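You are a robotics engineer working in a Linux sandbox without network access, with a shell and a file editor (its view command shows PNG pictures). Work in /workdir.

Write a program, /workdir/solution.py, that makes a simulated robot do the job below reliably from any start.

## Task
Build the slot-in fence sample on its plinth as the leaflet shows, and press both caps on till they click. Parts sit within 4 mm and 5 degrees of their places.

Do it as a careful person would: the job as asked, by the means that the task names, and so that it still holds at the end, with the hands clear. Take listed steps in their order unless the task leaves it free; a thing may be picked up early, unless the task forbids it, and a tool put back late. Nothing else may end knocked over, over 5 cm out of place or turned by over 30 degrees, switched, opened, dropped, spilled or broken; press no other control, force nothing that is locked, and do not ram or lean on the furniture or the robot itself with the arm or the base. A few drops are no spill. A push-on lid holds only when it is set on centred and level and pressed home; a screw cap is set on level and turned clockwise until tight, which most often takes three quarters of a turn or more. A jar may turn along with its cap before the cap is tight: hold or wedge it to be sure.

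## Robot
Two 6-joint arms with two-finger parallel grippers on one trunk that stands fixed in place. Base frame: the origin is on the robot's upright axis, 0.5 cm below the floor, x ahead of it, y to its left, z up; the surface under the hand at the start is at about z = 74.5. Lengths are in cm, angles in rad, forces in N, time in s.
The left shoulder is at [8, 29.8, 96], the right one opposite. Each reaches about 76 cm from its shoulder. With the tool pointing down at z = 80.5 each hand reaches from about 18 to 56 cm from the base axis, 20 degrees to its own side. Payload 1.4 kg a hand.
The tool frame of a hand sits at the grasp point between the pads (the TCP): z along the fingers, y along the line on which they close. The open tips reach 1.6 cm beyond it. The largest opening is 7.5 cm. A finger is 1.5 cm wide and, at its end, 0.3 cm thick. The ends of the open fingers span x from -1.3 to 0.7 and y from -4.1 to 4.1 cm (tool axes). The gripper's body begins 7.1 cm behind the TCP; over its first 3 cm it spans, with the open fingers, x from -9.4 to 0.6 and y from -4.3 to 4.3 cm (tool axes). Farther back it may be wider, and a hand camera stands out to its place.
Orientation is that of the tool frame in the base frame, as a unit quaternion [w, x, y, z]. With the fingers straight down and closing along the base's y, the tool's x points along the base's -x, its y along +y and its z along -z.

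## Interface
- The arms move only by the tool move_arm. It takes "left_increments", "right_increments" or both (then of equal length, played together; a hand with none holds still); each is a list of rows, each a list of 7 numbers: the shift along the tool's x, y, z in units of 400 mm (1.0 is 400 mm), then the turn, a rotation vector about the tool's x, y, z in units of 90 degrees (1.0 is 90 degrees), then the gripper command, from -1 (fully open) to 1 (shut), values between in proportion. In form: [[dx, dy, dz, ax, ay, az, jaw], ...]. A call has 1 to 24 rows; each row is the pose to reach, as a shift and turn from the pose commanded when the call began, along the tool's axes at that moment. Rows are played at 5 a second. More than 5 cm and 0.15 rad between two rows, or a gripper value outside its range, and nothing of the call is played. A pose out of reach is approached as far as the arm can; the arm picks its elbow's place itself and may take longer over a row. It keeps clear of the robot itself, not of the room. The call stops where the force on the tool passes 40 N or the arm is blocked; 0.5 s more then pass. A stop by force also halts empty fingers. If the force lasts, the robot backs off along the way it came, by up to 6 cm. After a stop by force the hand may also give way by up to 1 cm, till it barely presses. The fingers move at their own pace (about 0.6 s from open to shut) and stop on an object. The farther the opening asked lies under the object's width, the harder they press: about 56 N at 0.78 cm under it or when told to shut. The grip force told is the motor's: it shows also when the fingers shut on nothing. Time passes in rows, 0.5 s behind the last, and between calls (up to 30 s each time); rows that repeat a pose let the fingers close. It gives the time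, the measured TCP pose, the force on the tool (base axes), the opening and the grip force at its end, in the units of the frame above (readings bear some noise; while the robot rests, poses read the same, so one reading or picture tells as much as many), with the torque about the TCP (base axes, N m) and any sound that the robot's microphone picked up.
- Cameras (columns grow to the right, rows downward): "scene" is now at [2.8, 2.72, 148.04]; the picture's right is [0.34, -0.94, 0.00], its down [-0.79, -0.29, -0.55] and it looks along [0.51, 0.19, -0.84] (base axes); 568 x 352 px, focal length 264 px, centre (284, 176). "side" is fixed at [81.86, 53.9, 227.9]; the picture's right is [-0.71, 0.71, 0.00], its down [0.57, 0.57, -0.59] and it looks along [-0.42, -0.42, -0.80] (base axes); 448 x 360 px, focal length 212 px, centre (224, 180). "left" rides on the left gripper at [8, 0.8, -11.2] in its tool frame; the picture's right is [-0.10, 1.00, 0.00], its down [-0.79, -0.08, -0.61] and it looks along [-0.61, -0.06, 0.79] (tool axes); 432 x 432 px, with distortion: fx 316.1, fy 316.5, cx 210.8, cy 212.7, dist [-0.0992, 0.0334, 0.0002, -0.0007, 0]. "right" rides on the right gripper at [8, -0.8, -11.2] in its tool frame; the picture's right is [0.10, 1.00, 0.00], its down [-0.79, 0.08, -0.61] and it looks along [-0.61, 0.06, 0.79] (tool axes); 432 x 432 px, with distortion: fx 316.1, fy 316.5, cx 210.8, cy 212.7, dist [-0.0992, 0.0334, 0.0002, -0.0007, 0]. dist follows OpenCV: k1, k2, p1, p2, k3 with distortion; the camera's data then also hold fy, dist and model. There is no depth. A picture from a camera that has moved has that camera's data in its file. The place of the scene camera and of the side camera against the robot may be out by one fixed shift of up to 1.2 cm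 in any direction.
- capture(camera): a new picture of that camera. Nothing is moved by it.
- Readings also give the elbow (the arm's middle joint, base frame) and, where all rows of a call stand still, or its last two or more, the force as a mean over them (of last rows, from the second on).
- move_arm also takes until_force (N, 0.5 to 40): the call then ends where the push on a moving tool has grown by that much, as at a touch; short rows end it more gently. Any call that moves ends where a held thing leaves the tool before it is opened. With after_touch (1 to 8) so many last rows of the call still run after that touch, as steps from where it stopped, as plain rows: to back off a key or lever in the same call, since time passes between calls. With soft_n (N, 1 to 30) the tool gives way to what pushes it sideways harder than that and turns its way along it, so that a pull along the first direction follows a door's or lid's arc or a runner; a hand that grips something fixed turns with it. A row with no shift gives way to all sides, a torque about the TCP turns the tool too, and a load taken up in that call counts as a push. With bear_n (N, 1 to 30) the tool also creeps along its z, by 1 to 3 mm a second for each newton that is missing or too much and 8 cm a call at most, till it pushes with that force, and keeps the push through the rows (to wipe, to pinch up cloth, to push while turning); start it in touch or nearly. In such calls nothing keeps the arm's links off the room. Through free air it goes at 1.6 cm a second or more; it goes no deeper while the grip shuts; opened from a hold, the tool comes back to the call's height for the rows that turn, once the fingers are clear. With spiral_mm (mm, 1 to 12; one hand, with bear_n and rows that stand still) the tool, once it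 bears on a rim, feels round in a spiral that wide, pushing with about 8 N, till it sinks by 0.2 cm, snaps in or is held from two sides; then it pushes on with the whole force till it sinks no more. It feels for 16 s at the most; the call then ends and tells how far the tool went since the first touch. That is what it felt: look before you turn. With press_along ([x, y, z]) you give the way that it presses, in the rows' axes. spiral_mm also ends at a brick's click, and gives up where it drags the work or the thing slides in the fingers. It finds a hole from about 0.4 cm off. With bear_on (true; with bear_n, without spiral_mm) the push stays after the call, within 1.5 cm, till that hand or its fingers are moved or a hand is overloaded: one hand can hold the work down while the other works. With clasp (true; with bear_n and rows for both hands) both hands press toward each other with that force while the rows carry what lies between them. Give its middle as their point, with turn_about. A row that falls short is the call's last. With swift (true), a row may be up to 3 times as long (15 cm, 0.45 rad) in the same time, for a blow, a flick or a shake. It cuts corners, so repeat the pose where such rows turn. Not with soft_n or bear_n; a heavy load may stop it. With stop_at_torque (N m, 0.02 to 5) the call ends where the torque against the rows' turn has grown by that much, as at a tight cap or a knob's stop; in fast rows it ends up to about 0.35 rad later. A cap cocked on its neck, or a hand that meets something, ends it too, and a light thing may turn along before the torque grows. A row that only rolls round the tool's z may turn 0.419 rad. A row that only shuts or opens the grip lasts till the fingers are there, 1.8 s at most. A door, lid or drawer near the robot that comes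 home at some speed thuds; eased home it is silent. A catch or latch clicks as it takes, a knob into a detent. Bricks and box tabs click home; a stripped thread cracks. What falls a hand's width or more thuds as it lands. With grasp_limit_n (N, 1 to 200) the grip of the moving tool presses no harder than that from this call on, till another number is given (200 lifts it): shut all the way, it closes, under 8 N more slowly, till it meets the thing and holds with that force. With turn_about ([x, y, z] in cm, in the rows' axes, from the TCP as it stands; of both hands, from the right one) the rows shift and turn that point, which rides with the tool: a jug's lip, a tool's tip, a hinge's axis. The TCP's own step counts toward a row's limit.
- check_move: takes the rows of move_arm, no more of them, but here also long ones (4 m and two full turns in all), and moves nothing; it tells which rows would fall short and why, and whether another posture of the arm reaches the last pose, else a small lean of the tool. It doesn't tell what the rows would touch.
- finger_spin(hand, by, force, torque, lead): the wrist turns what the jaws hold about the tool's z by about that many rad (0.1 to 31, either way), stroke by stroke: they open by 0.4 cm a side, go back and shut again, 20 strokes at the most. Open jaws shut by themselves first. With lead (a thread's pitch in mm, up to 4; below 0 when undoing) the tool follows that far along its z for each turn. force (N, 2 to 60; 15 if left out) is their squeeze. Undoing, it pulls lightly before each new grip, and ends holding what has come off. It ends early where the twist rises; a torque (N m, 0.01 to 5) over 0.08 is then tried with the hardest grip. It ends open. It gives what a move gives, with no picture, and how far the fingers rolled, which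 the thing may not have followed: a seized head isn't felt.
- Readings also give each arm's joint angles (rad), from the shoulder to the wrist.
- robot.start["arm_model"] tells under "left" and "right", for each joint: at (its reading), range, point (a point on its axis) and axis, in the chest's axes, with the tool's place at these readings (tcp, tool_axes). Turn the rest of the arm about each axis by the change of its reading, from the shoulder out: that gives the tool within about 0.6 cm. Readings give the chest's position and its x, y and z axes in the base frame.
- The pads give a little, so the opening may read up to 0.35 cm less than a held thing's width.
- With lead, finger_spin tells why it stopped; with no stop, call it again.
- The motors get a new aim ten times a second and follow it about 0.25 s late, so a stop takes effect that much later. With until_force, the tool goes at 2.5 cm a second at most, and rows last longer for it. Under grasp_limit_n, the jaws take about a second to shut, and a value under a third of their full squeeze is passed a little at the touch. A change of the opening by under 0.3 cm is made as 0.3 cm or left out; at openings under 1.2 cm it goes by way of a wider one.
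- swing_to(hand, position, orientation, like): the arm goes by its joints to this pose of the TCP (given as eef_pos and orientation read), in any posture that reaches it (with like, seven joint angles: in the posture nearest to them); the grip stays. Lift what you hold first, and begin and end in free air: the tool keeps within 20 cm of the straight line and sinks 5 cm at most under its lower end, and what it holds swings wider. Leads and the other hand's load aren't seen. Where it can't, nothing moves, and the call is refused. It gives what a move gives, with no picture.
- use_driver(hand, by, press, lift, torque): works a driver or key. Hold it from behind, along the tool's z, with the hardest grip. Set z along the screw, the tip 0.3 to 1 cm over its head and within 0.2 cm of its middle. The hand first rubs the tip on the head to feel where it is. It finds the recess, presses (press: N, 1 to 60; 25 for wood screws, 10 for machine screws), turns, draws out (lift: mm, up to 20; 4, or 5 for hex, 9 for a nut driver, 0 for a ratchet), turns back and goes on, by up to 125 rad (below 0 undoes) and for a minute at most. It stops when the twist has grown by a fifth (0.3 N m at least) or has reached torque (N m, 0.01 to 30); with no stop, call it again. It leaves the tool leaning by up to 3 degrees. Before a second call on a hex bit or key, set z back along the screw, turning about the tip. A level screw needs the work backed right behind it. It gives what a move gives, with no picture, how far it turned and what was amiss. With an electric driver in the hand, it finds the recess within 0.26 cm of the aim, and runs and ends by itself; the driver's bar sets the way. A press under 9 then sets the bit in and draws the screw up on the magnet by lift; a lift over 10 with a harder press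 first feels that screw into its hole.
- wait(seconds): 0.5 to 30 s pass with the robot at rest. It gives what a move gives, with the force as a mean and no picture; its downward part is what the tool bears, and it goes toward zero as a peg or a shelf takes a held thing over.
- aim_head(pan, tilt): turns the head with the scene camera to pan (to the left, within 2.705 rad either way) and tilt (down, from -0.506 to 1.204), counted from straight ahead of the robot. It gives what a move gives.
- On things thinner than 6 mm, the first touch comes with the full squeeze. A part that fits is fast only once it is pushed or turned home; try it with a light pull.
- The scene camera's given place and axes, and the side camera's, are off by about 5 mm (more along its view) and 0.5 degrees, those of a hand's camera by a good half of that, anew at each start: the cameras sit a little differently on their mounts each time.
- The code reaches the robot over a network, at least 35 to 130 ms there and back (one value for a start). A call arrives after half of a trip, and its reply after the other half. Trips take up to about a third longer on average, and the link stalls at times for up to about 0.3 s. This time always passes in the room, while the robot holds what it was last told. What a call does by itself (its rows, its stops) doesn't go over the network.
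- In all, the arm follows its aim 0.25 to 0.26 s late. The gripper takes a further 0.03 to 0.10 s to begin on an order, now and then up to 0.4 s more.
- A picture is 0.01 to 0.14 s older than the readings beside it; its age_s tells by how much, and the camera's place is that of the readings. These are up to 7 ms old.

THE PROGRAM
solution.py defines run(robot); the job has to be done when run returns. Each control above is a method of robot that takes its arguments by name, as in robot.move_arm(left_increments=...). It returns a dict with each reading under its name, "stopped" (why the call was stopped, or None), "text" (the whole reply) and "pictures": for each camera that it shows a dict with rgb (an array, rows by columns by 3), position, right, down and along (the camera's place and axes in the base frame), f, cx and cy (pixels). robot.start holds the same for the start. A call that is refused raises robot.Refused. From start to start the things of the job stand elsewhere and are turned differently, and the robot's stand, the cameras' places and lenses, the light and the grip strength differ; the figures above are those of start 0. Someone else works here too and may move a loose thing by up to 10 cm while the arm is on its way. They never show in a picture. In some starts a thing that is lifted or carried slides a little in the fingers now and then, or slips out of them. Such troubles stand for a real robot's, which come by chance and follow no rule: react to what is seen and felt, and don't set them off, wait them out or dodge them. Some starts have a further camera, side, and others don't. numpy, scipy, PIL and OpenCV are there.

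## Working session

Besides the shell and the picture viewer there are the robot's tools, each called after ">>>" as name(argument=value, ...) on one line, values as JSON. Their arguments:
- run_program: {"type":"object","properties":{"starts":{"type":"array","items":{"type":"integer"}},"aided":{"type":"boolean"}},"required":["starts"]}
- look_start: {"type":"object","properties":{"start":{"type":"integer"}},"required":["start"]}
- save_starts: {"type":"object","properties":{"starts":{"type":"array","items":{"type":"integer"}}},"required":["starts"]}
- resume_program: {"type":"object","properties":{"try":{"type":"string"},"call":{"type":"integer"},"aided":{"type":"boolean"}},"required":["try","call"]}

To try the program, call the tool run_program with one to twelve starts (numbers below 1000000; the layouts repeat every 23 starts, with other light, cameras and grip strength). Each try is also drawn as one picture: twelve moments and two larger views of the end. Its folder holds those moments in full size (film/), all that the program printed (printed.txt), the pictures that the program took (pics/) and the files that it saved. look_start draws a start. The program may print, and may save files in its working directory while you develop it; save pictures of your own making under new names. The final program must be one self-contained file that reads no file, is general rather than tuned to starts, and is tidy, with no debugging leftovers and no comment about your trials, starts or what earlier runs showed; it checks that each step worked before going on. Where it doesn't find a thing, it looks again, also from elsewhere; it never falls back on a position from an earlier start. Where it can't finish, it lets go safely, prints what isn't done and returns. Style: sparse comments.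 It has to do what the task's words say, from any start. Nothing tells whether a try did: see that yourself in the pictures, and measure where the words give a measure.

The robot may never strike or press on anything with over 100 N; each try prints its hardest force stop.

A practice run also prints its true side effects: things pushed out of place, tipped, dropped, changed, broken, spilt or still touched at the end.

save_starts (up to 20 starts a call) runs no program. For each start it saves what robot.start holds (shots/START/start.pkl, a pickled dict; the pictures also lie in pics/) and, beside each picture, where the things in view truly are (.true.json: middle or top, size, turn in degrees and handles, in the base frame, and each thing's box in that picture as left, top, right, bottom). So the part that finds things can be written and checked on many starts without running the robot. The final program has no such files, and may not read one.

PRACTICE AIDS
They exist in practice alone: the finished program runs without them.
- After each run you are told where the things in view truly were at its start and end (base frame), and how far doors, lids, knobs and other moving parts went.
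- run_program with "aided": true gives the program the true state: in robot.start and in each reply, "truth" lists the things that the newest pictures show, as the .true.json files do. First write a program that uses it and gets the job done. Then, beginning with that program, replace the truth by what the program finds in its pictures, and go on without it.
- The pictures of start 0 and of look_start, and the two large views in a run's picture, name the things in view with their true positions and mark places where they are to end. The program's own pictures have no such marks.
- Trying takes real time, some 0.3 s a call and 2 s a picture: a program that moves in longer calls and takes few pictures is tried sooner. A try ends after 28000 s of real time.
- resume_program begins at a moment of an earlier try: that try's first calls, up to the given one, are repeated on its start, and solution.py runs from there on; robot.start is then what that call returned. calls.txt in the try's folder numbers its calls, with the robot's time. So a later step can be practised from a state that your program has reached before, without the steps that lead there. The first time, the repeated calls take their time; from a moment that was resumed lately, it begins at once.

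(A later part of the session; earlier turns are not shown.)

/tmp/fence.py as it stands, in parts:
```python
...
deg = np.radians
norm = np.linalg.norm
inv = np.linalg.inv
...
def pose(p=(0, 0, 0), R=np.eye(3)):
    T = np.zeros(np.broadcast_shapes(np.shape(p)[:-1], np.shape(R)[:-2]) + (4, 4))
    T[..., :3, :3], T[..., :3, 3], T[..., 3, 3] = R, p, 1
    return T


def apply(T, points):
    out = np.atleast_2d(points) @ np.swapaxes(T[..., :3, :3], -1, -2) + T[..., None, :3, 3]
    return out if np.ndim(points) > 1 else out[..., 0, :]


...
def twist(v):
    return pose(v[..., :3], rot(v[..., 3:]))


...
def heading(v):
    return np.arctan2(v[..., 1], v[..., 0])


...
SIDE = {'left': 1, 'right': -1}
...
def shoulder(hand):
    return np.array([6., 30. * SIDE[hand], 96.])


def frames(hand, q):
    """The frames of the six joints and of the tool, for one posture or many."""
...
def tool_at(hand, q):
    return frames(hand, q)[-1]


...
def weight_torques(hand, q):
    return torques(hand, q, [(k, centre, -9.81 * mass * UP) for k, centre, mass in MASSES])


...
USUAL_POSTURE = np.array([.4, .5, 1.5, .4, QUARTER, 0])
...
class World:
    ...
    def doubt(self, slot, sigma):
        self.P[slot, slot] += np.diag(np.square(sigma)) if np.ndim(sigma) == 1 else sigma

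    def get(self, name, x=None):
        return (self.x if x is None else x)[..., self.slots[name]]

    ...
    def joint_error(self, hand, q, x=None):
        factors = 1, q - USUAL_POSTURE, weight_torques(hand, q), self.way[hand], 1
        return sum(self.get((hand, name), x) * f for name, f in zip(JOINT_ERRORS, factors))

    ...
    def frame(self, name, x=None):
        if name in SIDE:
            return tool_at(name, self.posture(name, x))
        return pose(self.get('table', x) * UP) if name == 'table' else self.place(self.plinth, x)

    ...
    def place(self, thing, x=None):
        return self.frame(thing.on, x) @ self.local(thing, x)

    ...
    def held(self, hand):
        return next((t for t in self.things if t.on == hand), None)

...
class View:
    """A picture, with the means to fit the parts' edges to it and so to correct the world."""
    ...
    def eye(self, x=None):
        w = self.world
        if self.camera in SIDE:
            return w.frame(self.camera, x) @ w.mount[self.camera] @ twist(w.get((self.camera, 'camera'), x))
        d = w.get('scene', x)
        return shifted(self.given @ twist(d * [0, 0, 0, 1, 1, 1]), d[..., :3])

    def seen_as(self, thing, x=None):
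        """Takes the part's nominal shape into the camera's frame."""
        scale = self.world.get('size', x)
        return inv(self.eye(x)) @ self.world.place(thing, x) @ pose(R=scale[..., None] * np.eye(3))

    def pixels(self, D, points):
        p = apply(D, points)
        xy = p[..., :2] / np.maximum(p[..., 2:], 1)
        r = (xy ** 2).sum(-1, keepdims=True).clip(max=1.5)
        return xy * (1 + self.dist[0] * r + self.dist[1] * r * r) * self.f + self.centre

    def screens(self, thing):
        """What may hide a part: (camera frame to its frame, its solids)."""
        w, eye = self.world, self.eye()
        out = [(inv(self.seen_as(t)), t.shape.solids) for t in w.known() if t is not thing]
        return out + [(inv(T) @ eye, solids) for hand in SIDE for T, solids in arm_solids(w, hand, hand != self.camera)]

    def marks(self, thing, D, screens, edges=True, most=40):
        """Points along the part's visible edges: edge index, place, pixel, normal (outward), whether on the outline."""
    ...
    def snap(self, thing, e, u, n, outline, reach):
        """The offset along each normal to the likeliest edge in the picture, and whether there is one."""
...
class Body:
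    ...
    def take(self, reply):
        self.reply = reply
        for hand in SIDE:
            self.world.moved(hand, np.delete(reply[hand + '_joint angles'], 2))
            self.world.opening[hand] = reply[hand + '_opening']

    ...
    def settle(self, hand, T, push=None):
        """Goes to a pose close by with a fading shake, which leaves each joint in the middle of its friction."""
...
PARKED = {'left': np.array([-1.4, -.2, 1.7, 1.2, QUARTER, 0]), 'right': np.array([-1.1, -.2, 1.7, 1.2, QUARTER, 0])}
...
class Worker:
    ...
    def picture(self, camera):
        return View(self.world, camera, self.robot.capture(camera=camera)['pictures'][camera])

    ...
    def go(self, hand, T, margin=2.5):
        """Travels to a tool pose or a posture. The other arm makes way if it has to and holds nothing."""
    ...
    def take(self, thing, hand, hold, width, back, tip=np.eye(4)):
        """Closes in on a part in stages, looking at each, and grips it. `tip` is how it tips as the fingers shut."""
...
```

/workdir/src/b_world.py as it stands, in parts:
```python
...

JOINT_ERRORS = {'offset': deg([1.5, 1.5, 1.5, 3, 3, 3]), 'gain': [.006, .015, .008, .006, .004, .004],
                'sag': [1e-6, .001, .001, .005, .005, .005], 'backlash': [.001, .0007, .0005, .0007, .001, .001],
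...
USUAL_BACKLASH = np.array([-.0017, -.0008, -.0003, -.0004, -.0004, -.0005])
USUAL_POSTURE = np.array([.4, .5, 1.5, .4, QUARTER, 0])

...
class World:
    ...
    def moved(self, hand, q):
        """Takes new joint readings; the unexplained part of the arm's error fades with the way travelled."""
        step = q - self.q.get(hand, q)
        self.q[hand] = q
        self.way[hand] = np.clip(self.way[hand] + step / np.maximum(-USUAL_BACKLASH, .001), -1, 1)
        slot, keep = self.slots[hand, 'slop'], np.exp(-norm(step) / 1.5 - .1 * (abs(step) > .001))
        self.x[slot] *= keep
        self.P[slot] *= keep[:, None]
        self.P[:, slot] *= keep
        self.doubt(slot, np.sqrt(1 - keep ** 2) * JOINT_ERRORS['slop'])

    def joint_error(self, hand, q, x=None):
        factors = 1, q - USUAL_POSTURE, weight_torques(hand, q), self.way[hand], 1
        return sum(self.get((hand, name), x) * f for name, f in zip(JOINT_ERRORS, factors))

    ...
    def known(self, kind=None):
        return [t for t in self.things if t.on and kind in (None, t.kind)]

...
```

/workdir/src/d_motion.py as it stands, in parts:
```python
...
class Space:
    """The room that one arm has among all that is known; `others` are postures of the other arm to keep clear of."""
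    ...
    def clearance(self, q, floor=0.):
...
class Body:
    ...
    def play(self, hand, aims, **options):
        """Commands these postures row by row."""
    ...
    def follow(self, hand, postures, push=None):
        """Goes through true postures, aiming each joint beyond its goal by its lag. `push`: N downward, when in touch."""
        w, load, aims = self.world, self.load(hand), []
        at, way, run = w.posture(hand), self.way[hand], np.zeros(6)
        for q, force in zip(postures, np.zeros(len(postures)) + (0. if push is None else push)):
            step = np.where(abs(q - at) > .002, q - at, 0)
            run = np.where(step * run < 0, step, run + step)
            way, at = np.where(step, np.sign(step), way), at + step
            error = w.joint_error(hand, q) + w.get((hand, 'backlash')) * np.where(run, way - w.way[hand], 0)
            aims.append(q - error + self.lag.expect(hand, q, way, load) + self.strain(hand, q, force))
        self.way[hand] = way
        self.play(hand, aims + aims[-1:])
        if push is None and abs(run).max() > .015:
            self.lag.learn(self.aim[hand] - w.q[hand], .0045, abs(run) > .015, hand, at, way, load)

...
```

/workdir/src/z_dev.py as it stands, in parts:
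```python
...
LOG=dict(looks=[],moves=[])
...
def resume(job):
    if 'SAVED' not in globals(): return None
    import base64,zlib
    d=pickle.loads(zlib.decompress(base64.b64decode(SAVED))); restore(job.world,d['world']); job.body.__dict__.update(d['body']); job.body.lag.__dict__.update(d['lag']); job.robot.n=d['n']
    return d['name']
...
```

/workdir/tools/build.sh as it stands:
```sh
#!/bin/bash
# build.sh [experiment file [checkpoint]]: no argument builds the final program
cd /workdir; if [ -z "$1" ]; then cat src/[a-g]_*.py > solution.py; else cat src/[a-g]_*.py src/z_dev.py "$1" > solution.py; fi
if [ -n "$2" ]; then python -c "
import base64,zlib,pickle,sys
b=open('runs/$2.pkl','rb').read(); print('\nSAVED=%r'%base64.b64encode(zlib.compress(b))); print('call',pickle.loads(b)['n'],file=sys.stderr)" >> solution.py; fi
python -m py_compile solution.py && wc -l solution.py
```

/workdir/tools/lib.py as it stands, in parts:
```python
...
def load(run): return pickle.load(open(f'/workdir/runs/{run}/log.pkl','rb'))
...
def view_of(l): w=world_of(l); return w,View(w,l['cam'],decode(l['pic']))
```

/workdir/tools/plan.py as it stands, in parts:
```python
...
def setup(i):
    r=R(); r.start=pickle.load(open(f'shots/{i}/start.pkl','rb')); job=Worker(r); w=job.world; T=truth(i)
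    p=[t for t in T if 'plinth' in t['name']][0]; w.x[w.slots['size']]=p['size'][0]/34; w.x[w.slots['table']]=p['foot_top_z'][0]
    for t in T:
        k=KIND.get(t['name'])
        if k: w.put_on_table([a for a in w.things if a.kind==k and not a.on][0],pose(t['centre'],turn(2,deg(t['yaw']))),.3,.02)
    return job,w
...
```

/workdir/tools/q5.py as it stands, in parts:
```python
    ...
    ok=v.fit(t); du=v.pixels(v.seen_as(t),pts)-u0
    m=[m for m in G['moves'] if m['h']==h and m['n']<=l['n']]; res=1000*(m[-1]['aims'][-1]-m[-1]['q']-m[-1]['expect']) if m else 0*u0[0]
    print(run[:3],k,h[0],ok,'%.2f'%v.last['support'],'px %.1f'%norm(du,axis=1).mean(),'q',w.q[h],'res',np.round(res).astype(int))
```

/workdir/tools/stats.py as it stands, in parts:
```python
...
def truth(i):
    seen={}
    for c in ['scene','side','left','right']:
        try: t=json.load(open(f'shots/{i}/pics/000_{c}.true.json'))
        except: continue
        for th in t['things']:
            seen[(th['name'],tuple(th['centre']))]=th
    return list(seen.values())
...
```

```bash
cd /workdir/tools; export OMP_NUM_THREADS=1; cat > k1.py <<'EOF'
from lib import *
D=[]; seen=[]
for run in sys.argv[2:]:
  G=load(run)
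  for k,l in enumerate(G['looks']):
    try: w,v=view_of(l)
    except Exception as ex: print(run,ex); break
    h=v.camera
    if h not in SIDE or any(hh==h and norm(w.q[h]-q)<.01 for hh,q in seen): continue
    t=w.plinth; e,pts,u0,n,_=v.marks(t,v.seen_as(t),v.screens(t))
    if len(e)<50: continue
    w.doubt(w.slots[h,'camera'],[.3,.3,.3,.02,.02,.02])
    if not v.fit(t) or v.last['support']<.7: continue
    seen.append((h,w.q[h]))
    e,pts,u,n,o=v.marks(t,v.seen_as(t),v.screens(t)); d,f=v.snap(t,e,u,n,o,np.full(len(e),2)); f&=abs(d)<1.2
    D.append(dict(run=run[:3],k=k,h=h,q=w.q[h],way=w.way[h],pts=pts[f],u=(u+d[:,None]*n)[f],n=n[f],f=v.f,c=v.centre,dist=v.dist,mount=w.mount[h],P=w.place(t),s=w.size,held=bool(w.held(h)),off=w.get((h,'offset'))))
pickle.dump(D,open(sys.argv[1],'wb')); print(len(D),sum(d['h']=='left' for d in D))
EOF
python k1.py k0.pkl 010_start0 011_start0 012_start0 013_start0 014_start0 016_start0 020_start0
cat > k2.py <<'EOF'
from lib import *
from scipy.optimize import least_squares
D=pickle.load(open(sys.argv[1],'rb')); np.set_printoptions(precision=1)
for d in D: d['tau']=weight_torques(d['h'],d['q']+d['off']); i=slice(None,None,len(d['pts'])//40+1); d.update({k:d[k][i] for k in('pts','u','n')})
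F={'offset':(lambda d:1,.05),'gain':(lambda d:d['q']-USUAL_POSTURE,.02),'sag':(lambda d:d['tau'],.01),'back':(lambda d:d['way'],.004),'sin':(lambda d:np.sin(d['q']),.01),'cos':(lambda d:np.cos(d['q']),.01),'sin2':(lambda d:np.sin(2*d['q']),.01),'cos2':(lambda d:np.cos(2*d['q']),.01),'sgn':(lambda d:np.tanh(d['tau']/.05),.005)}
def fit(terms,extra=()):
    sig={'P':np.array([1,1,1,.0005,.0005,.05]),'s':np.array([.02])}
    for h in SIDE:
        sig[h,'cam']=np.array([.3,.3,.5,.007,.007,.007])
        for t in terms: sig[h,t]=np.full(6,F[t][1])
        if 'base' in extra: sig[h,'base']=np.array([.5,.5,.5,.02,.02,.001])
        if 'lens' in extra: sig[h,'lens']=np.array([.02,.02,5,5,.03])
        if 'links' in extra: sig[h,'links']=np.tile([.2,.2,.2,.005,.005,.005],5)
    idx={}; n=0
    for k,v in sig.items(): idx[k]=slice(n,n+len(v)); n+=len(v)
    def res(Z,each=False):
        p={k:Z[...,idx[k]]*sig[k] for k in sig}; out=[]
        for d in D:
            h=d['h']; q=d['q']+sum(p[h,t]*F[t][0](d) for t in terms); fr=frames(h,q); T=fr[-1]
            if 'links' in extra:
                for j in range(5,0,-1): T=fr[j]@twist(p[h,'links'][...,6*j-6:6*j])@inv(fr[j])@T
            if 'base' in extra: S=pose(shoulder(h)); T=S@twist(p[h,'base'])@inv(S)@T
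            M=inv(T@d['mount']@twist(p[h,'cam']))@D[0]['P']@twist(p['P'])@pose(R=(D[-1]['s']+p['s'])[...,None]*np.eye(3))
            c=apply(M,d['pts']); xy=c[...,:2]/c[...,2:]; r=(xy**2).sum(-1,keepdims=True); l=p[h,'lens'][...,None,:] if 'lens' in extra else np.zeros(5)
            u=xy*(1+(d['dist'][0]+l[...,4:])*r+d['dist'][1]*r*r)*d['f']*(1+l[...,:2])+d['c']+l[...,2:4]
            out.append(((u-d['u'])*d['n']).sum(-1))
        if each: return np.array([np.sqrt((o**2).mean()) for o in out]),p
        return np.concatenate([o/np.sqrt(o.shape[-1]/8)/.7 for o in out]+[Z],-1)
    z=np.zeros(n)
    for _ in range(7):
        r=res(z); J=(res(z+1e-4*np.eye(n))-r).T/1e-4; z-=np.linalg.lstsq(J,r,rcond=None)[0]
    e,p=res(z,True); print(terms,extra,'rms %.2f max %.2f'%(np.sqrt((e**2).mean()),e.max()),'evid %.0f'%((res(z)**2).sum()+np.linalg.slogdet(J.T@J)[1]),flush=True); return e,p
B=['offset','gain','sag','back']
if __name__=='__main__':
  for t,x in [(B,()),(B,('base',)),(B,('lens',)),(B,('links',)),(B+['sin','cos'],()),(B+['sin2','cos2'],()),(B+['sgn'],())]:
    e,p=fit(t,x)
    if t==B and not x:
        print([(d['run'],d['k'],d['h'][0],round(a,1)) for d,a in zip(D,e) if a>1.6])
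        for k,v in p.items(): print('  ',k,v*1000)
EOF
python k2.py k0.pkl
```

```text
66 26
['offset', 'gain', 'sag', 'back'] () rms 1.12 max 3.20 evid 1789
[('011', 13, 'r', np.float64(1.6)), ('016', 12, 'r', np.float64(3.2)), ('020', 2, 'r', np.float64(2.7)), ('020', 12, 'r', np.float64(3.1)), ('020', 31, 'l', np.float64(1.9))]
   P [-396.9 -556.4 -568.3   -1.4    2.2  -11.8]
   s [-4.1]
   ('left', 'cam') [-120.2  -77.4   98.    -3.6   -0.1    1.3]
   ('left', 'offset') [  2.5 -35.1  22.5  17.9  14.3 -17.1]
   ('left', 'gain') [ -0.5 -39.7   3.1   4.1   1.    0.9]
   ('left', 'sag') [ -0.    5.6  -4.4   5.6   4.6 -14.8]
   ('left', 'back') [-2.6 -1.1 -1.5 -1.9  0.3 -2.4]
   ('right', 'cam') [-161.6  -89.4  150.3   -5.    -3.6   -1.3]
   ('right', 'offset') [-23.6  52.3 -55.4  73.7 -50.9   2.2]
   ('right', 'gain') [-9.4  2.3 -0.5 -0.6 -5.7  0.2]
   ('right', 'sag') [-0.  -1.1  2.7 13.8 15.3 -6.1]
   ('right', 'back') [-2.6 -1.2  0.  -0.6 -0.9 -2.6]
['offset', 'gain', 'sag', 'back'] ('base',) rms 0.99 max 3.00 evid 1512
['offset', 'gain', 'sag', 'back'] ('lens',) rms 1.09 max 3.08 evid 1777
['offset', 'gain', 'sag', 'back'] ('links',) rms 0.96 max 2.93 evid 1520
['offset', 'gain', 'sag', 'back', 'sin', 'cos'] () rms 0.97 max 2.66 evid 1574
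['offset', 'gain', 'sag', 'back', 'sin2', 'cos2'] () rms 0.94 max 2.62 evid 1499
['offset', 'gain', 'sag', 'back', 'sgn'] () rms 1.04 max 3.11 evid 1628
```

```bash
cd /workdir && cat > src/x7.py <<'EOF'
def experiment(job):
    w,body=job.world,job.body
    resume(job)
    Q=[[0.3,1.35,0.73,0.26,0.38,1.1],[0.94,0.63,1.31,0.09,1.34,-1.71],[0.4,0.91,1.57,-0.25,0.9,1.28],[0.48,0.59,1.17,0.38,0.8,-1.07],[0.77,1.16,1.1,-0.15,1.02,1.94],[0.68,0.26,2.02,-0.33,1.74,1.41],[0.94,0.63,1.31,0.09,1.34,-1.71],[0.3,1.35,0.73,0.26,0.38,1.1]]
    for q in Q:
        q=np.array(q); job.go('right',q+w.joint_error('right',q)); q0=w.q['right']; m=LOG['moves'][-1]; print('res',np.round(1000*(m['aims'][-1]-m['q']-m['expect'])))
        for k in range(5):
            v=job.picture('right'); x,P=w.x.copy(),w.P.copy(); t=w.plinth; e,pts,u0,n,_=v.marks(t,v.seen_as(t),v.screens(t))
            w.doubt(w.slots['right','camera'],[.3,.3,.3,.02,.02,.02]); ok=v.fit(t); du=v.pixels(v.seen_as(t),pts)-u0; w.x,w.P=x,P
            print('   ',k,ok,du.mean(0),np.round(1000*(w.q['right']-q0)),w.way['right'])
            if k in (1,2): body.take(job.robot.wait(seconds=.5))
            if k==3: body.settle('right',w.frame('right'))
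EOF
tools/build.sh src/x7.py 010_start0/cal
```

```text
1352 solution.pycall 40
```

>>> resume_program(try="010_start0", call=40, aided=true)

```text
start 0: the program ran to its end; ended at 187 s after 78 calls; force stops 0; side effects: none; picture: runs/021_start0/film.png
truly, at the start (base frame, cm): fence plinth middle [53.3, 24.2, 77.2], turned -76.0 degrees; grooved post middle [53.1, 55.9, 85.7], turned -74.0 degrees; grooved post middle [61.6, -1.1, 85.7], turned -93.0 degrees; fence rail middle [35.7, 51.8, 75.4], turned -75.0 degrees; larch slat middle [38.4, -7.5, 76.0], turned -94.0 degrees; larch slat middle [21.1, 42.3, 76.0], turned -49.0 degrees; larch slat middle [57.0, -5.5, 76.0], turned -76.0 degrees; teal slat middle [41.3, 51.5, 76.0], turned -85.0 degrees; larch slat middle [45.7, 58.6, 76.0], turned -79.0 degrees; fence rail middle [51.9, -10.5, 75.4], turned -83.0 degrees; pyramid cap middle [36.6, 24.5, 75.6], turned -101.0 degrees; pyramid cap middle [41.7, 14.3, 75.6], turned -83.0 degrees; fence sample leaflet middle [70.4, 33.5, 86.8], turned -73.0 degrees
truly, at the end (base frame, cm): fence plinth middle [53.3, 24.2, 77.2], turned -76.0 degrees; grooved post middle [53.1, 55.9, 85.7], turned -74.0 degrees; grooved post middle [66.0, 12.8, 76.5], turned -71.0 degrees; fence rail middle [35.7, 51.8, 75.4], turned -75.0 degrees; larch slat middle [38.4, -7.5, 76.0], turned -94.0 degrees; larch slat middle [21.1, 42.3, 76.0], turned -49.0 degrees; larch slat middle [57.0, -5.5, 76.0], turned -76.0 degrees; teal slat middle [41.3, 51.5, 76.0], turned -85.0 degrees; larch slat middle [45.7, 58.6, 76.0], turned -79.0 degrees; fence rail middle [51.9, -10.5, 75.4], turned -83.0 degrees; pyramid cap middle [36.6, 24.5, 75.6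], turned -101.0 degrees; pyramid cap middle [41.7, 14.3, 75.6], turned -83.0 degrees; fence sample leaflet middle [70.8, 33.8, 86.8], turned -72.0 degrees
 1. -1.  1. -1.  1. -1.]
    4 True [-2.06 -3.69] [ 1. -2.  2. -8. -2. -3.] [ 1. -1.  1. -1. -1. -1.]
res [-2.  4. -4.  3. -4.  0.]
    0 True [-5.87 -2.35] [0. 0. 0. 0. 0. 0.] [-1.  1.  1. -1. -1.  1.]
    1 True [-5.87 -2.33] [0. 0. 0. 0. 0. 0.] [-1.  1.  1. -1. -1.  1.]
    2 True [-5.86 -2.43] [0. 0. 0. 0. 0. 0.] [-1.  1.  1. -1. -1.  1.]
    3 True [-5.84 -2.42] [0. 0. 0. 0. 0. 0.] [-1.  1.  1. -1. -1.  1.]
    4 True [-4.73 -5.06] [ 0.  1.  4. -7.  2. -2.] [-1.  1.  1. -1.  1. -1.]
res [ 0. -0.  0.  2. -1.  3.]
    0 True [-3.96 -3.96] [0. 0. 0. 0. 0. 0.] [-0.18 -1.   -1.   -0.   -1.   -1.  ]
    1 True [-3.64 -4.45] [0. 0. 0. 0. 0. 0.] [-0.18 -1.   -1.   -0.   -1.   -1.  ]
    2 True [-4.01 -3.87] [0. 0. 0. 0. 0. 0.] [-0.18 -1.   -1.   -0.   -1.   -1.  ]
    3 True [-3.95 -3.96] [0. 0. 0. 0. 0. 0.] [-0.18 -1.   -1.   -0.   -1.   -1.  ]
    4 True [-4.29 -3.63] [ 2.  2. -3.  5.  0. -4.] [ 1.  1. -1.  1. -1. -1.]
res [ 0.  1.  2. -3. -4.  4.]
    0 True [-0.05 -2.75] [0. 0. 0. 0. 0. 0.] [ 1.  1. -1. -1.  1.  1.]
    1 True [-0.05 -2.7 ] [0. 0. 0. 0. 0. 0.] [ 1.  1. -1. -1.  1.  1.]
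    2 True [-0.03 -2.69] [0. 0. 0. 0. 0. 0.] [ 1.  1. -1. -1.  1.  1.]
    3 True [-0.06 -2.73] [0. 0. 0. 0. 0. 0.] [ 1.  1. -1. -1.  1.  1.]
    4 True [1.51 0.12] [  0.   2.   3. -13.  -1.   0.] [ 1.  1.  1. -1. -0.  1.]
res [-5.  1. -1. -2. -1.  4.]
    0 True [-4.08  0.3 ] [0. 0. 0. 0. 0. 0.] [-1. -1.  1. -1.  1. -1.]
    1 True [-4.22  0.29] [0. 0. 0. 0. 0. 0.] [-1. -1.  1. -1.  1. -1.]
    2 True [-4.21  0.31] [0. 0. 0. 0. 0. 0.] [-1. -1.  1. -1.  1. -1.]
    3 True [-4.19  0.29] [0. 0. 0. 0. 0. 0.] [-1. -1.  1. -1.  1. -1.]
    4 True [-4.4  -0.68] [ 0.  0.  0. -2. -2. -2.] [-1. -1.  1. -1. -1. -1.]
res [ 2. -0.  2.  2.  1.  0.]
    0 True [-3.18 -3.58] [0. 0. 0. 0. 0. 0.] [ 1.  1. -1.  1. -1. -1.]
    1 True [-3.17 -3.61] [0. 0. 0. 0. 0. 0.] [ 1.  1. -1.  1. -1. -1.]
    2 True [-3.19 -3.6 ] [0. 0. 0. 0. 0. 0.] [ 1.  1. -1.  1. -1. -1.]
    3 True [-3.19 -3.6 ] [0. 0. 0. 0. 0. 0.] [ 1.  1. -1.  1. -1. -1.]
    4 True [-3.73 -3.57] [ 2. -2.  2. -2.  1.  1.] [ 1. -1.  1. -1.  0. -0.]
res [ -2.  10. -17.   6.   2.  -1.]
    0 True [0.45 9.98] [0. 0. 0. 0. 0. 0.] [ 1.  1.  1.  1. -1. -1.]
    1 True [0.49 9.95] [0. 0. 0. 0. 0. 0.] [ 1.  1.  1.  1. -1. -1.]
    2 True [ 0.43 10.03] [0. 0. 0. 0. 0. 0.] [ 1.  1.  1.  1. -1. -1.]
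    3 True [0.47 9.92] [0. 0. 0. 0. 0. 0.] [ 1.  1.  1.  1. -1. -1.]
    4 True [ 0.48 12.01] [ 0. -2. 10. -2.  0. -2.] [ 1. -1.  1. -1. -1. -1.]
```

```bash
cd /workdir && cat runs/021_start0/printed.txt | cut -c1-200 | head -32
```

```text
res [-5. -6. 13.  1.  3. -2.]
    0 True [ 0.02 12.29] [0. 0. 0. 0. 0. 0.] [ 1.  1. -1. -1. -1.  1.]
    1 True [ 0.07 12.28] [0. 0. 0. 0. 0. 0.] [ 1.  1. -1. -1. -1.  1.]
    2 True [ 0.   12.34] [0. 0. 0. 0. 0. 0.] [ 1.  1. -1. -1. -1.  1.]
    3 True [ 0.02 12.32] [0. 0. 0. 0. 0. 0.] [ 1.  1. -1. -1. -1.  1.]
    4 True [-1.89  9.66] [ 3. -5.  5.  0. -1. -3.] [ 1. -1.  1. -1. -1. -1.]
res [-1. -4.  8. -9. -0. -3.]
    0 True [-3.89 -3.05] [0. 0. 0. 0. 0. 0.] [ 1. -1.  1. -1.  1. -1.]
    1 True [-3.88 -3.06] [0. 0. 0. 0. 0. 0.] [ 1. -1.  1. -1.  1. -1.]
    2 True [-3.88 -3.07] [0. 0. 0. 0. 0. 0.] [ 1. -1.  1. -1.  1. -1.]
    3 True [-3.89 -3.1 ] [0. 0. 0. 0. 0. 0.] [ 1. -1.  1. -1.  1. -1.]
    4 True [-2.06 -3.69] [ 1. -2.  2. -8. -2. -3.] [ 1. -1.  1. -1. -1. -1.]
res [-2.  4. -4.  3. -4.  0.]
    0 True [-5.87 -2.35] [0. 0. 0. 0. 0. 0.] [-1.  1.  1. -1. -1.  1.]
    1 True [-5.87 -2.33] [0. 0. 0. 0. 0. 0.] [-1.  1.  1. -1. -1.  1.]
    2 True [-5.86 -2.43] [0. 0. 0. 0. 0. 0.] [-1.  1.  1. -1. -1.  1.]
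    3 True [-5.84 -2.42] [0. 0. 0. 0. 0. 0.] [-1.  1.  1. -1. -1.  1.]
    4 True [-4.73 -5.06] [ 0.  1.  4. -7.  2. -2.] [-1.  1.  1. -1.  1. -1.]
res [ 0. -0.  0.  2. -1.  3.]
    0 True [-3.96 -3.96] [0. 0. 0. 0. 0. 0.] [-0.18 -1.   -1.   -0.   -1.   -1.  ]
    1 True [-3.64 -4.45] [0. 0. 0. 0. 0. 0.] [-0.18 -1.   -1.   -0.   -1.   -1.  ]
    2 True [-4.01 -3.87] [0. 0. 0. 0. 0. 0.] [-0.18 -1.   -1.   -0.   -1.   -1.  ]
    3 True [-3.95 -3.96] [0. 0. 0. 0. 0. 0.] [-0.18 -1.   -1.   -0.   -1.   -1.  ]
    4 True [-4.29 -3.63] [ 2.  2. -3.  5.  0. -4.] [ 1.  1. -1.  1. -1. -1.]
res [ 0.  1.  2. -3. -4.  4.]
    0 True [-0.05 -2.75] [0. 0. 0. 0. 0. 0.] [ 1.  1. -1. -1.  1.  1.]
    1 True [-0.05 -2.7 ] [0. 0. 0. 0. 0. 0.] [ 1.  1. -1. -1.  1.  1.]
    2 True [-0.03 -2.69] [0. 0. 0. 0. 0. 0.] [ 1.  1. -1. -1.  1.  1.]
    3 True [-0.06 -2.73] [0. 0. 0. 0. 0. 0.] [ 1.  1. -1. -1.  1.  1.]
    4 True [1.51 0.12] [  0.   2.   3. -13.  -1.   0.] [ 1.  1.  1. -1. -0.  1.]
res [-5.  1. -1. -2. -1.  4.]
    0 True [-4.08  0.3 ] [0. 0. 0. 0. 0. 0.] [-1. -1.  1. -1.  1. -1.]
```

```bash
cd /workdir/tools; export OMP_NUM_THREADS=1; python k1.py k0.pkl 010_start0 011_start0 012_start0 013_start0 014_start0 016_start0 020_start0 021_start0; cat > k3.py <<'EOF'
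from k2 import *
for k in (3,4,6,9): F['sin%d'%k]=(lambda d,k=k:np.sin(k*d['q']),.004); F['cos%d'%k]=(lambda d,k=k:np.cos(k*d['q']),.004)
F['prev']=(lambda d:np.roll(d['q']-USUAL_POSTURE,1),.01); F['next']=(lambda d:np.roll(d['q']-USUAL_POSTURE,-1),.01)
F['tau2']=(lambda d:(d['tau']/[1,12,7,1.5,1.5,.3])**2,.01); F['ntau']=(lambda d:np.roll(d['tau'],-1),.005)
F['wtau']=(lambda d:d['way']*abs(d['tau'])/[1,12,7,1.5,1.5,.3],.004)
for t,x in [(B,()),(B+['sin','cos','sin2','cos2'],()),(B+['sin3','cos3'],()),(B+['sin4','cos4'],()),(B+['sin6','cos6'],()),(B+['sin9','cos9'],()),(B+['prev','next'],()),(B+['tau2','ntau'],()),(B+['wtau'],()),(B+['sin','cos','sin2','cos2'],('base','links'))]:
    e,p=fit(t,x); print('     ',' '.join('%s/%d%s %.1f'%(d['run'],d['k'],d['h'][0],a) for d,a in zip(D,e) if a>1.5))
EOF
python k3.py k0.pkl
```

```text
74 26
['offset', 'gain', 'sag', 'back'] () rms 1.26 max 3.53 evid 2409
      010/13r 1.9 011/13r 1.7 013/2r 1.7 013/3r 2.0 016/24l 1.5 016/29r 1.7 020/2r 2.8 020/12r 3.5 020/31l 1.9 021/0r 2.7 021/20r 2.0 021/39r 2.3
['offset', 'gain', 'sag', 'back', 'sin', 'cos', 'sin2', 'cos2'] () rms 0.99 max 2.79 evid 1768
      011/13r 1.6 013/2r 1.6 020/2r 1.6 020/12r 2.8 020/31l 1.5 021/24r 1.5
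['offset', 'gain', 'sag', 'back', 'sin3', 'cos3'] () rms 1.04 max 3.03 evid 1861
      013/2r 1.8 013/3r 1.6 020/2r 1.6 020/12r 3.0 020/31l 1.5 021/0r 1.8 021/24r 1.7
['offset', 'gain', 'sag', 'back', 'sin4', 'cos4'] () rms 1.05 max 2.69 evid 1871
      010/13r 1.7 011/13r 1.7 011/14r 1.5 013/2r 1.8 013/3r 1.5 020/12r 2.7 021/0r 1.8 021/24r 1.7
['offset', 'gain', 'sag', 'back', 'sin6', 'cos6'] () rms 1.03 max 2.22 evid 1844
      010/13r 2.0 020/12r 2.2 021/0r 1.8
['offset', 'gain', 'sag', 'back', 'sin9', 'cos9'] () rms 1.02 max 2.30 evid 1834
      010/13r 2.3 020/2r 1.8 020/12r 2.1 021/0r 1.9 021/5r 1.8
['offset', 'gain', 'sag', 'back', 'prev', 'next'] () rms 1.10 max 3.30 evid 2033
      013/2r 2.2 013/3r 1.6 020/2r 2.3 020/12r 3.3 020/31l 1.7 021/0r 2.1 021/20r 1.7 021/39r 1.9
['offset', 'gain', 'sag', 'back', 'tau2', 'ntau'] () rms 1.16 max 3.58 evid 2195
      011/13r 1.6 013/2r 1.6 013/3r 1.8 020/2r 2.7 020/12r 3.6 020/31l 1.8 021/0r 2.4 021/20r 1.9 021/39r 2.1
['offset', 'gain', 'sag', 'back', 'wtau'] () rms 1.19 max 3.00 evid 2247
      010/13r 1.6 011/13r 1.8 013/2r 1.6 013/3r 2.1 016/29r 1.5 020/2r 2.2 020/12r 3.0 020/31l 1.8 021/0r 2.5 021/10r 1.7 021/20r 1.5 021/39r 2.0
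['offset', 'gain', 'sag', 'back', 'sin', 'cos', 'sin2', 'cos2'] ('base', 'links') rms 0.85 max 2.41 evid 1521
      020/2r 1.7 020/12r 2.4 021/24r 1.6
```

```bash
cd /workdir/tools; export OMP_NUM_THREADS=1; python - <<'EOF'
s=open('k1.py').read()
s=s.replace("    D.append(dict(","    m=[m for m in G['moves'] if m['h']==h and m['n']<=l['n']]\n    if m: w.way[h]=m[-1]['way']\n    D.append(dict(")
open('k1.py','w').write(s)
EOF
python k1.py k0.pkl 010_start0 011_start0 012_start0 013_start0 014_start0 016_start0 020_start0 021_start0; cat > k3.py <<'EOF'
from k2 import *
for t,x in [(B,()),(B+['sin','cos'],()),(B+['sin2','cos2'],()),(B,('base',)),(B,('links',)),(B+['sin','cos','sin2','cos2'],('base','links'))]:
    e,p=fit(t,x); print('     ',' '.join('%s/%d%s %.1f'%(d['run'],d['k'],d['h'][0],a) for d,a in zip(D,e) if a>1.5))
    if x==('base',) or len(t)==4 and not x:
        for k,v in p.items(): print('  ',k,v*1000)
EOF
python k3.py k0.pkl
```

```text
74 26
['offset', 'gain', 'sag', 'back'] () rms 1.16 max 2.91 evid 2104
      010/13r 1.9 013/2r 1.6 013/3r 2.1 016/29r 1.7 020/2r 2.3 020/12r 1.6 020/34r 1.6 021/0r 2.9 021/20r 1.6 021/24r 2.2 021/35r 1.5 021/39r 1.7
   P [-856.3 -276.  -829.7   -1.8    2.    -2.7]
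   s [0.4]
   ('left', 'cam') [-111.9 -121.   144.6   -4.5   -0.1    1.3]
   ('left', 'offset') [ -9.8 -30.4  11.6  20.8  13.4 -18.6]
   ('left', 'gain') [ -2.5 -49.1   2.4   1.1  -2.5   1.3]
   ('left', 'sag') [ -0.    6.4  -4.3   6.3  -1.4 -13.3]
   ('left', 'back') [-3.6 -0.9  1.1  1.8 -0.6 -2.1]
   ('right', 'cam') [-33.  -28.5 178.3  -2.1  -5.6  -4. ]
   ('right', 'offset') [ -17.    79.5 -102.4   86.6  -51.     1.2]
   ('right', 'gain') [-16.5   2.3   4.2  -1.3  -7.4   1.2]
   ('right', 'sag') [  0.   -1.5   4.9  13.   18.1 -18.5]
   ('right', 'back') [-2.6 -1.4 -0.1 -0.2 -0.2 -3.2]
['offset', 'gain', 'sag', 'back', 'sin', 'cos'] () rms 0.94 max 1.99 evid 1659
      013/3r 1.7 021/0r 2.0 021/24r 1.8
['offset', 'gain', 'sag', 'back', 'sin2', 'cos2'] () rms 0.91 max 1.80 evid 1550
      013/2r 1.6 013/3r 1.6 021/0r 1.8 021/24r 1.7
['offset', 'gain', 'sag', 'back'] ('base',) rms 1.04 max 2.63 evid 1771
      010/13r 1.9 013/3r 1.6 020/2r 2.3 021/0r 2.6 021/20r 1.8 021/24r 2.5 021/39r 1.6
   P [-615.2  -39.  -230.7    0.     0.    -2.2]
   s [14.2]
   ('left', 'cam') [-116.9  -98.4  -12.7   -1.8    0.5    1.6]
   ('left', 'offset') [  4.6 -49.1   9.7  43.3  10.7 -10.1]
   ('left', 'gain') [  4.8 -30.4   4.1  -5.7  -0.1   1. ]
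   ('left', 'sag') [-0.   5.  -4.  -0.4 -1.8 -9.6]
   ('left', 'back') [-3.3 -1.1  1.3  2.1 -0.8 -2.7]
   ('left', 'base') [ 119.1  576.1 -432.4    0.9   -1.8   -0. ]
   ('right', 'cam') [ -51.  -250.9  187.3   -2.4   -5.1   -3.4]
   ('right', 'offset') [ -16.3   81.9 -116.9   94.9  -51.8    3.2]
   ('right', 'gain') [-11.4  16.3  17.8   6.6 -12.    1.3]
   ('right', 'sag') [ -0.   -1.9   5.4  15.   14.8 -14.3]
   ('right', 'back') [-2.7 -1.6 -0.2 -0.4  0.  -3. ]
   ('right', 'base') [ -72.2 -723.   489.9   -4.1   -9.9   -0. ]
['offset', 'gain', 'sag', 'back'] ('links',) rms 0.96 max 2.27 evid 1677
      013/3r 1.6 013/20r 1.6 020/2r 2.2 020/34r 1.7 021/0r 2.2 021/20r 1.7 021/24r 2.3
['offset', 'gain', 'sag', 'back', 'sin', 'cos', 'sin2', 'cos2'] ('base', 'links') rms 0.74 max 1.69 evid 1286
      021/0r 1.5 021/24r 1.7
```

```bash
cd /workdir && python - <<'EOF'
s=open('src/b_world.py').read()
a=s.index("JOINT_ERRORS ="); b=s.index("USUAL_POSTURE =")
s=s[:a]+'''JOINT_ERRORS = {'offset': deg([1.5, 1.5, 1.5, 3, 3, 3]), 'gain': [.01, .02, .01, .008, .008, .004],
                'sag': [1e-6, .002, .002, .007, .008, .008], 'sine': [.004] * 6, 'cosine': [.004] * 6,
                'backlash': [.001] * 6, 'slop': [.0015, .0015, .002, .003, .003, .003]}
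USUAL_BACKLASH = np.array([-.0025, -.001, 0, 0, -.0005, -.002])
'''+s[b:]
s=s.replace("self.way[hand] = np.clip(self.way[hand] + step / np.maximum(-USUAL_BACKLASH, .001), -1, 1)","self.way[hand] = np.clip(self.way[hand] + step / .002, -1, 1)")
s=s.replace("factors = 1, q - USUAL_POSTURE, weight_torques(hand, q), self.way[hand], 1","factors = 1, q - USUAL_POSTURE, weight_torques(hand, q), np.sin(2 * q), np.cos(2 * q), self.way[hand], 1")
open('src/b_world.py','w').write(s)
s=open('src/d_motion.py').read()
s=s.replace("        self.play(hand, aims + aims[-1:])\n","        self.play(hand, aims + aims[-1:])\n        w.way[hand] = np.where(abs(run) > .008, way, w.way[hand])\n")
open('src/d_motion.py','w').write(s)
EOF
cd tools; export OMP_NUM_THREADS=1; cat > q6.py <<'EOF'
from plan import *
np.set_printoptions(precision=1)
print([tool_at(h,PARKED[h])[:3,3] for h in SIDE])
for i in range(40):
    job,w=setup(i); s=job.robot.start; v=View(w,'scene',s['pictures']['scene'])
    U=np.array([v.pixels(v.seen_as(t),t.shape.edges.reshape(-1,3))[[0,5,10,15,20]] for t in w.known()]).reshape(-1,2)
    L=[t for t in truth(i) if 'leaflet' in t['name']][0]
    print(i,len(w.known()),[round(float(Space(w,h,skip=[]).clearance(np.linspace(w.q[h],PARKED[h],30)).min()),1) for h in SIDE],w.frame('left')[:3,3],w.frame('right')[:2,3],'plinth',w.place(w.plinth)[:2,3],'%.0f'%np.degrees(heading(w.place(w.plinth)[:,0])),'posts',*[w.place(t)[:2,3] for t in w.known('post')],s['head pan, tilt'],U.min(0).astype(int),U.max(0).astype(int),v.extent)
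EOF
python q6.py
```

```text
[array([ 10.6,  56.7, 106. ]), array([ 18.3, -54.1, 106. ])]
0 12 [11.3, 10.9] [32.8 27.3 97.1] [27.5 -2.4] plinth [53.3 24.2] -76 posts [53.1 55.9] [61.6 -1.1] [0.353, 0.991] [140  82] [406 242] [568 352]Traceback (most recent call last):
  File "/workdir/tools/q6.py", line 7, in <module>
    L=[t for t in truth(i) if 'leaflet' in t['name']][0]
      ~~~~~~~~~~~~~~~~~~~~~~~~~~~~~~~~~~~~~~~~~~~~~~~^^^
IndexError: list index out of range
```

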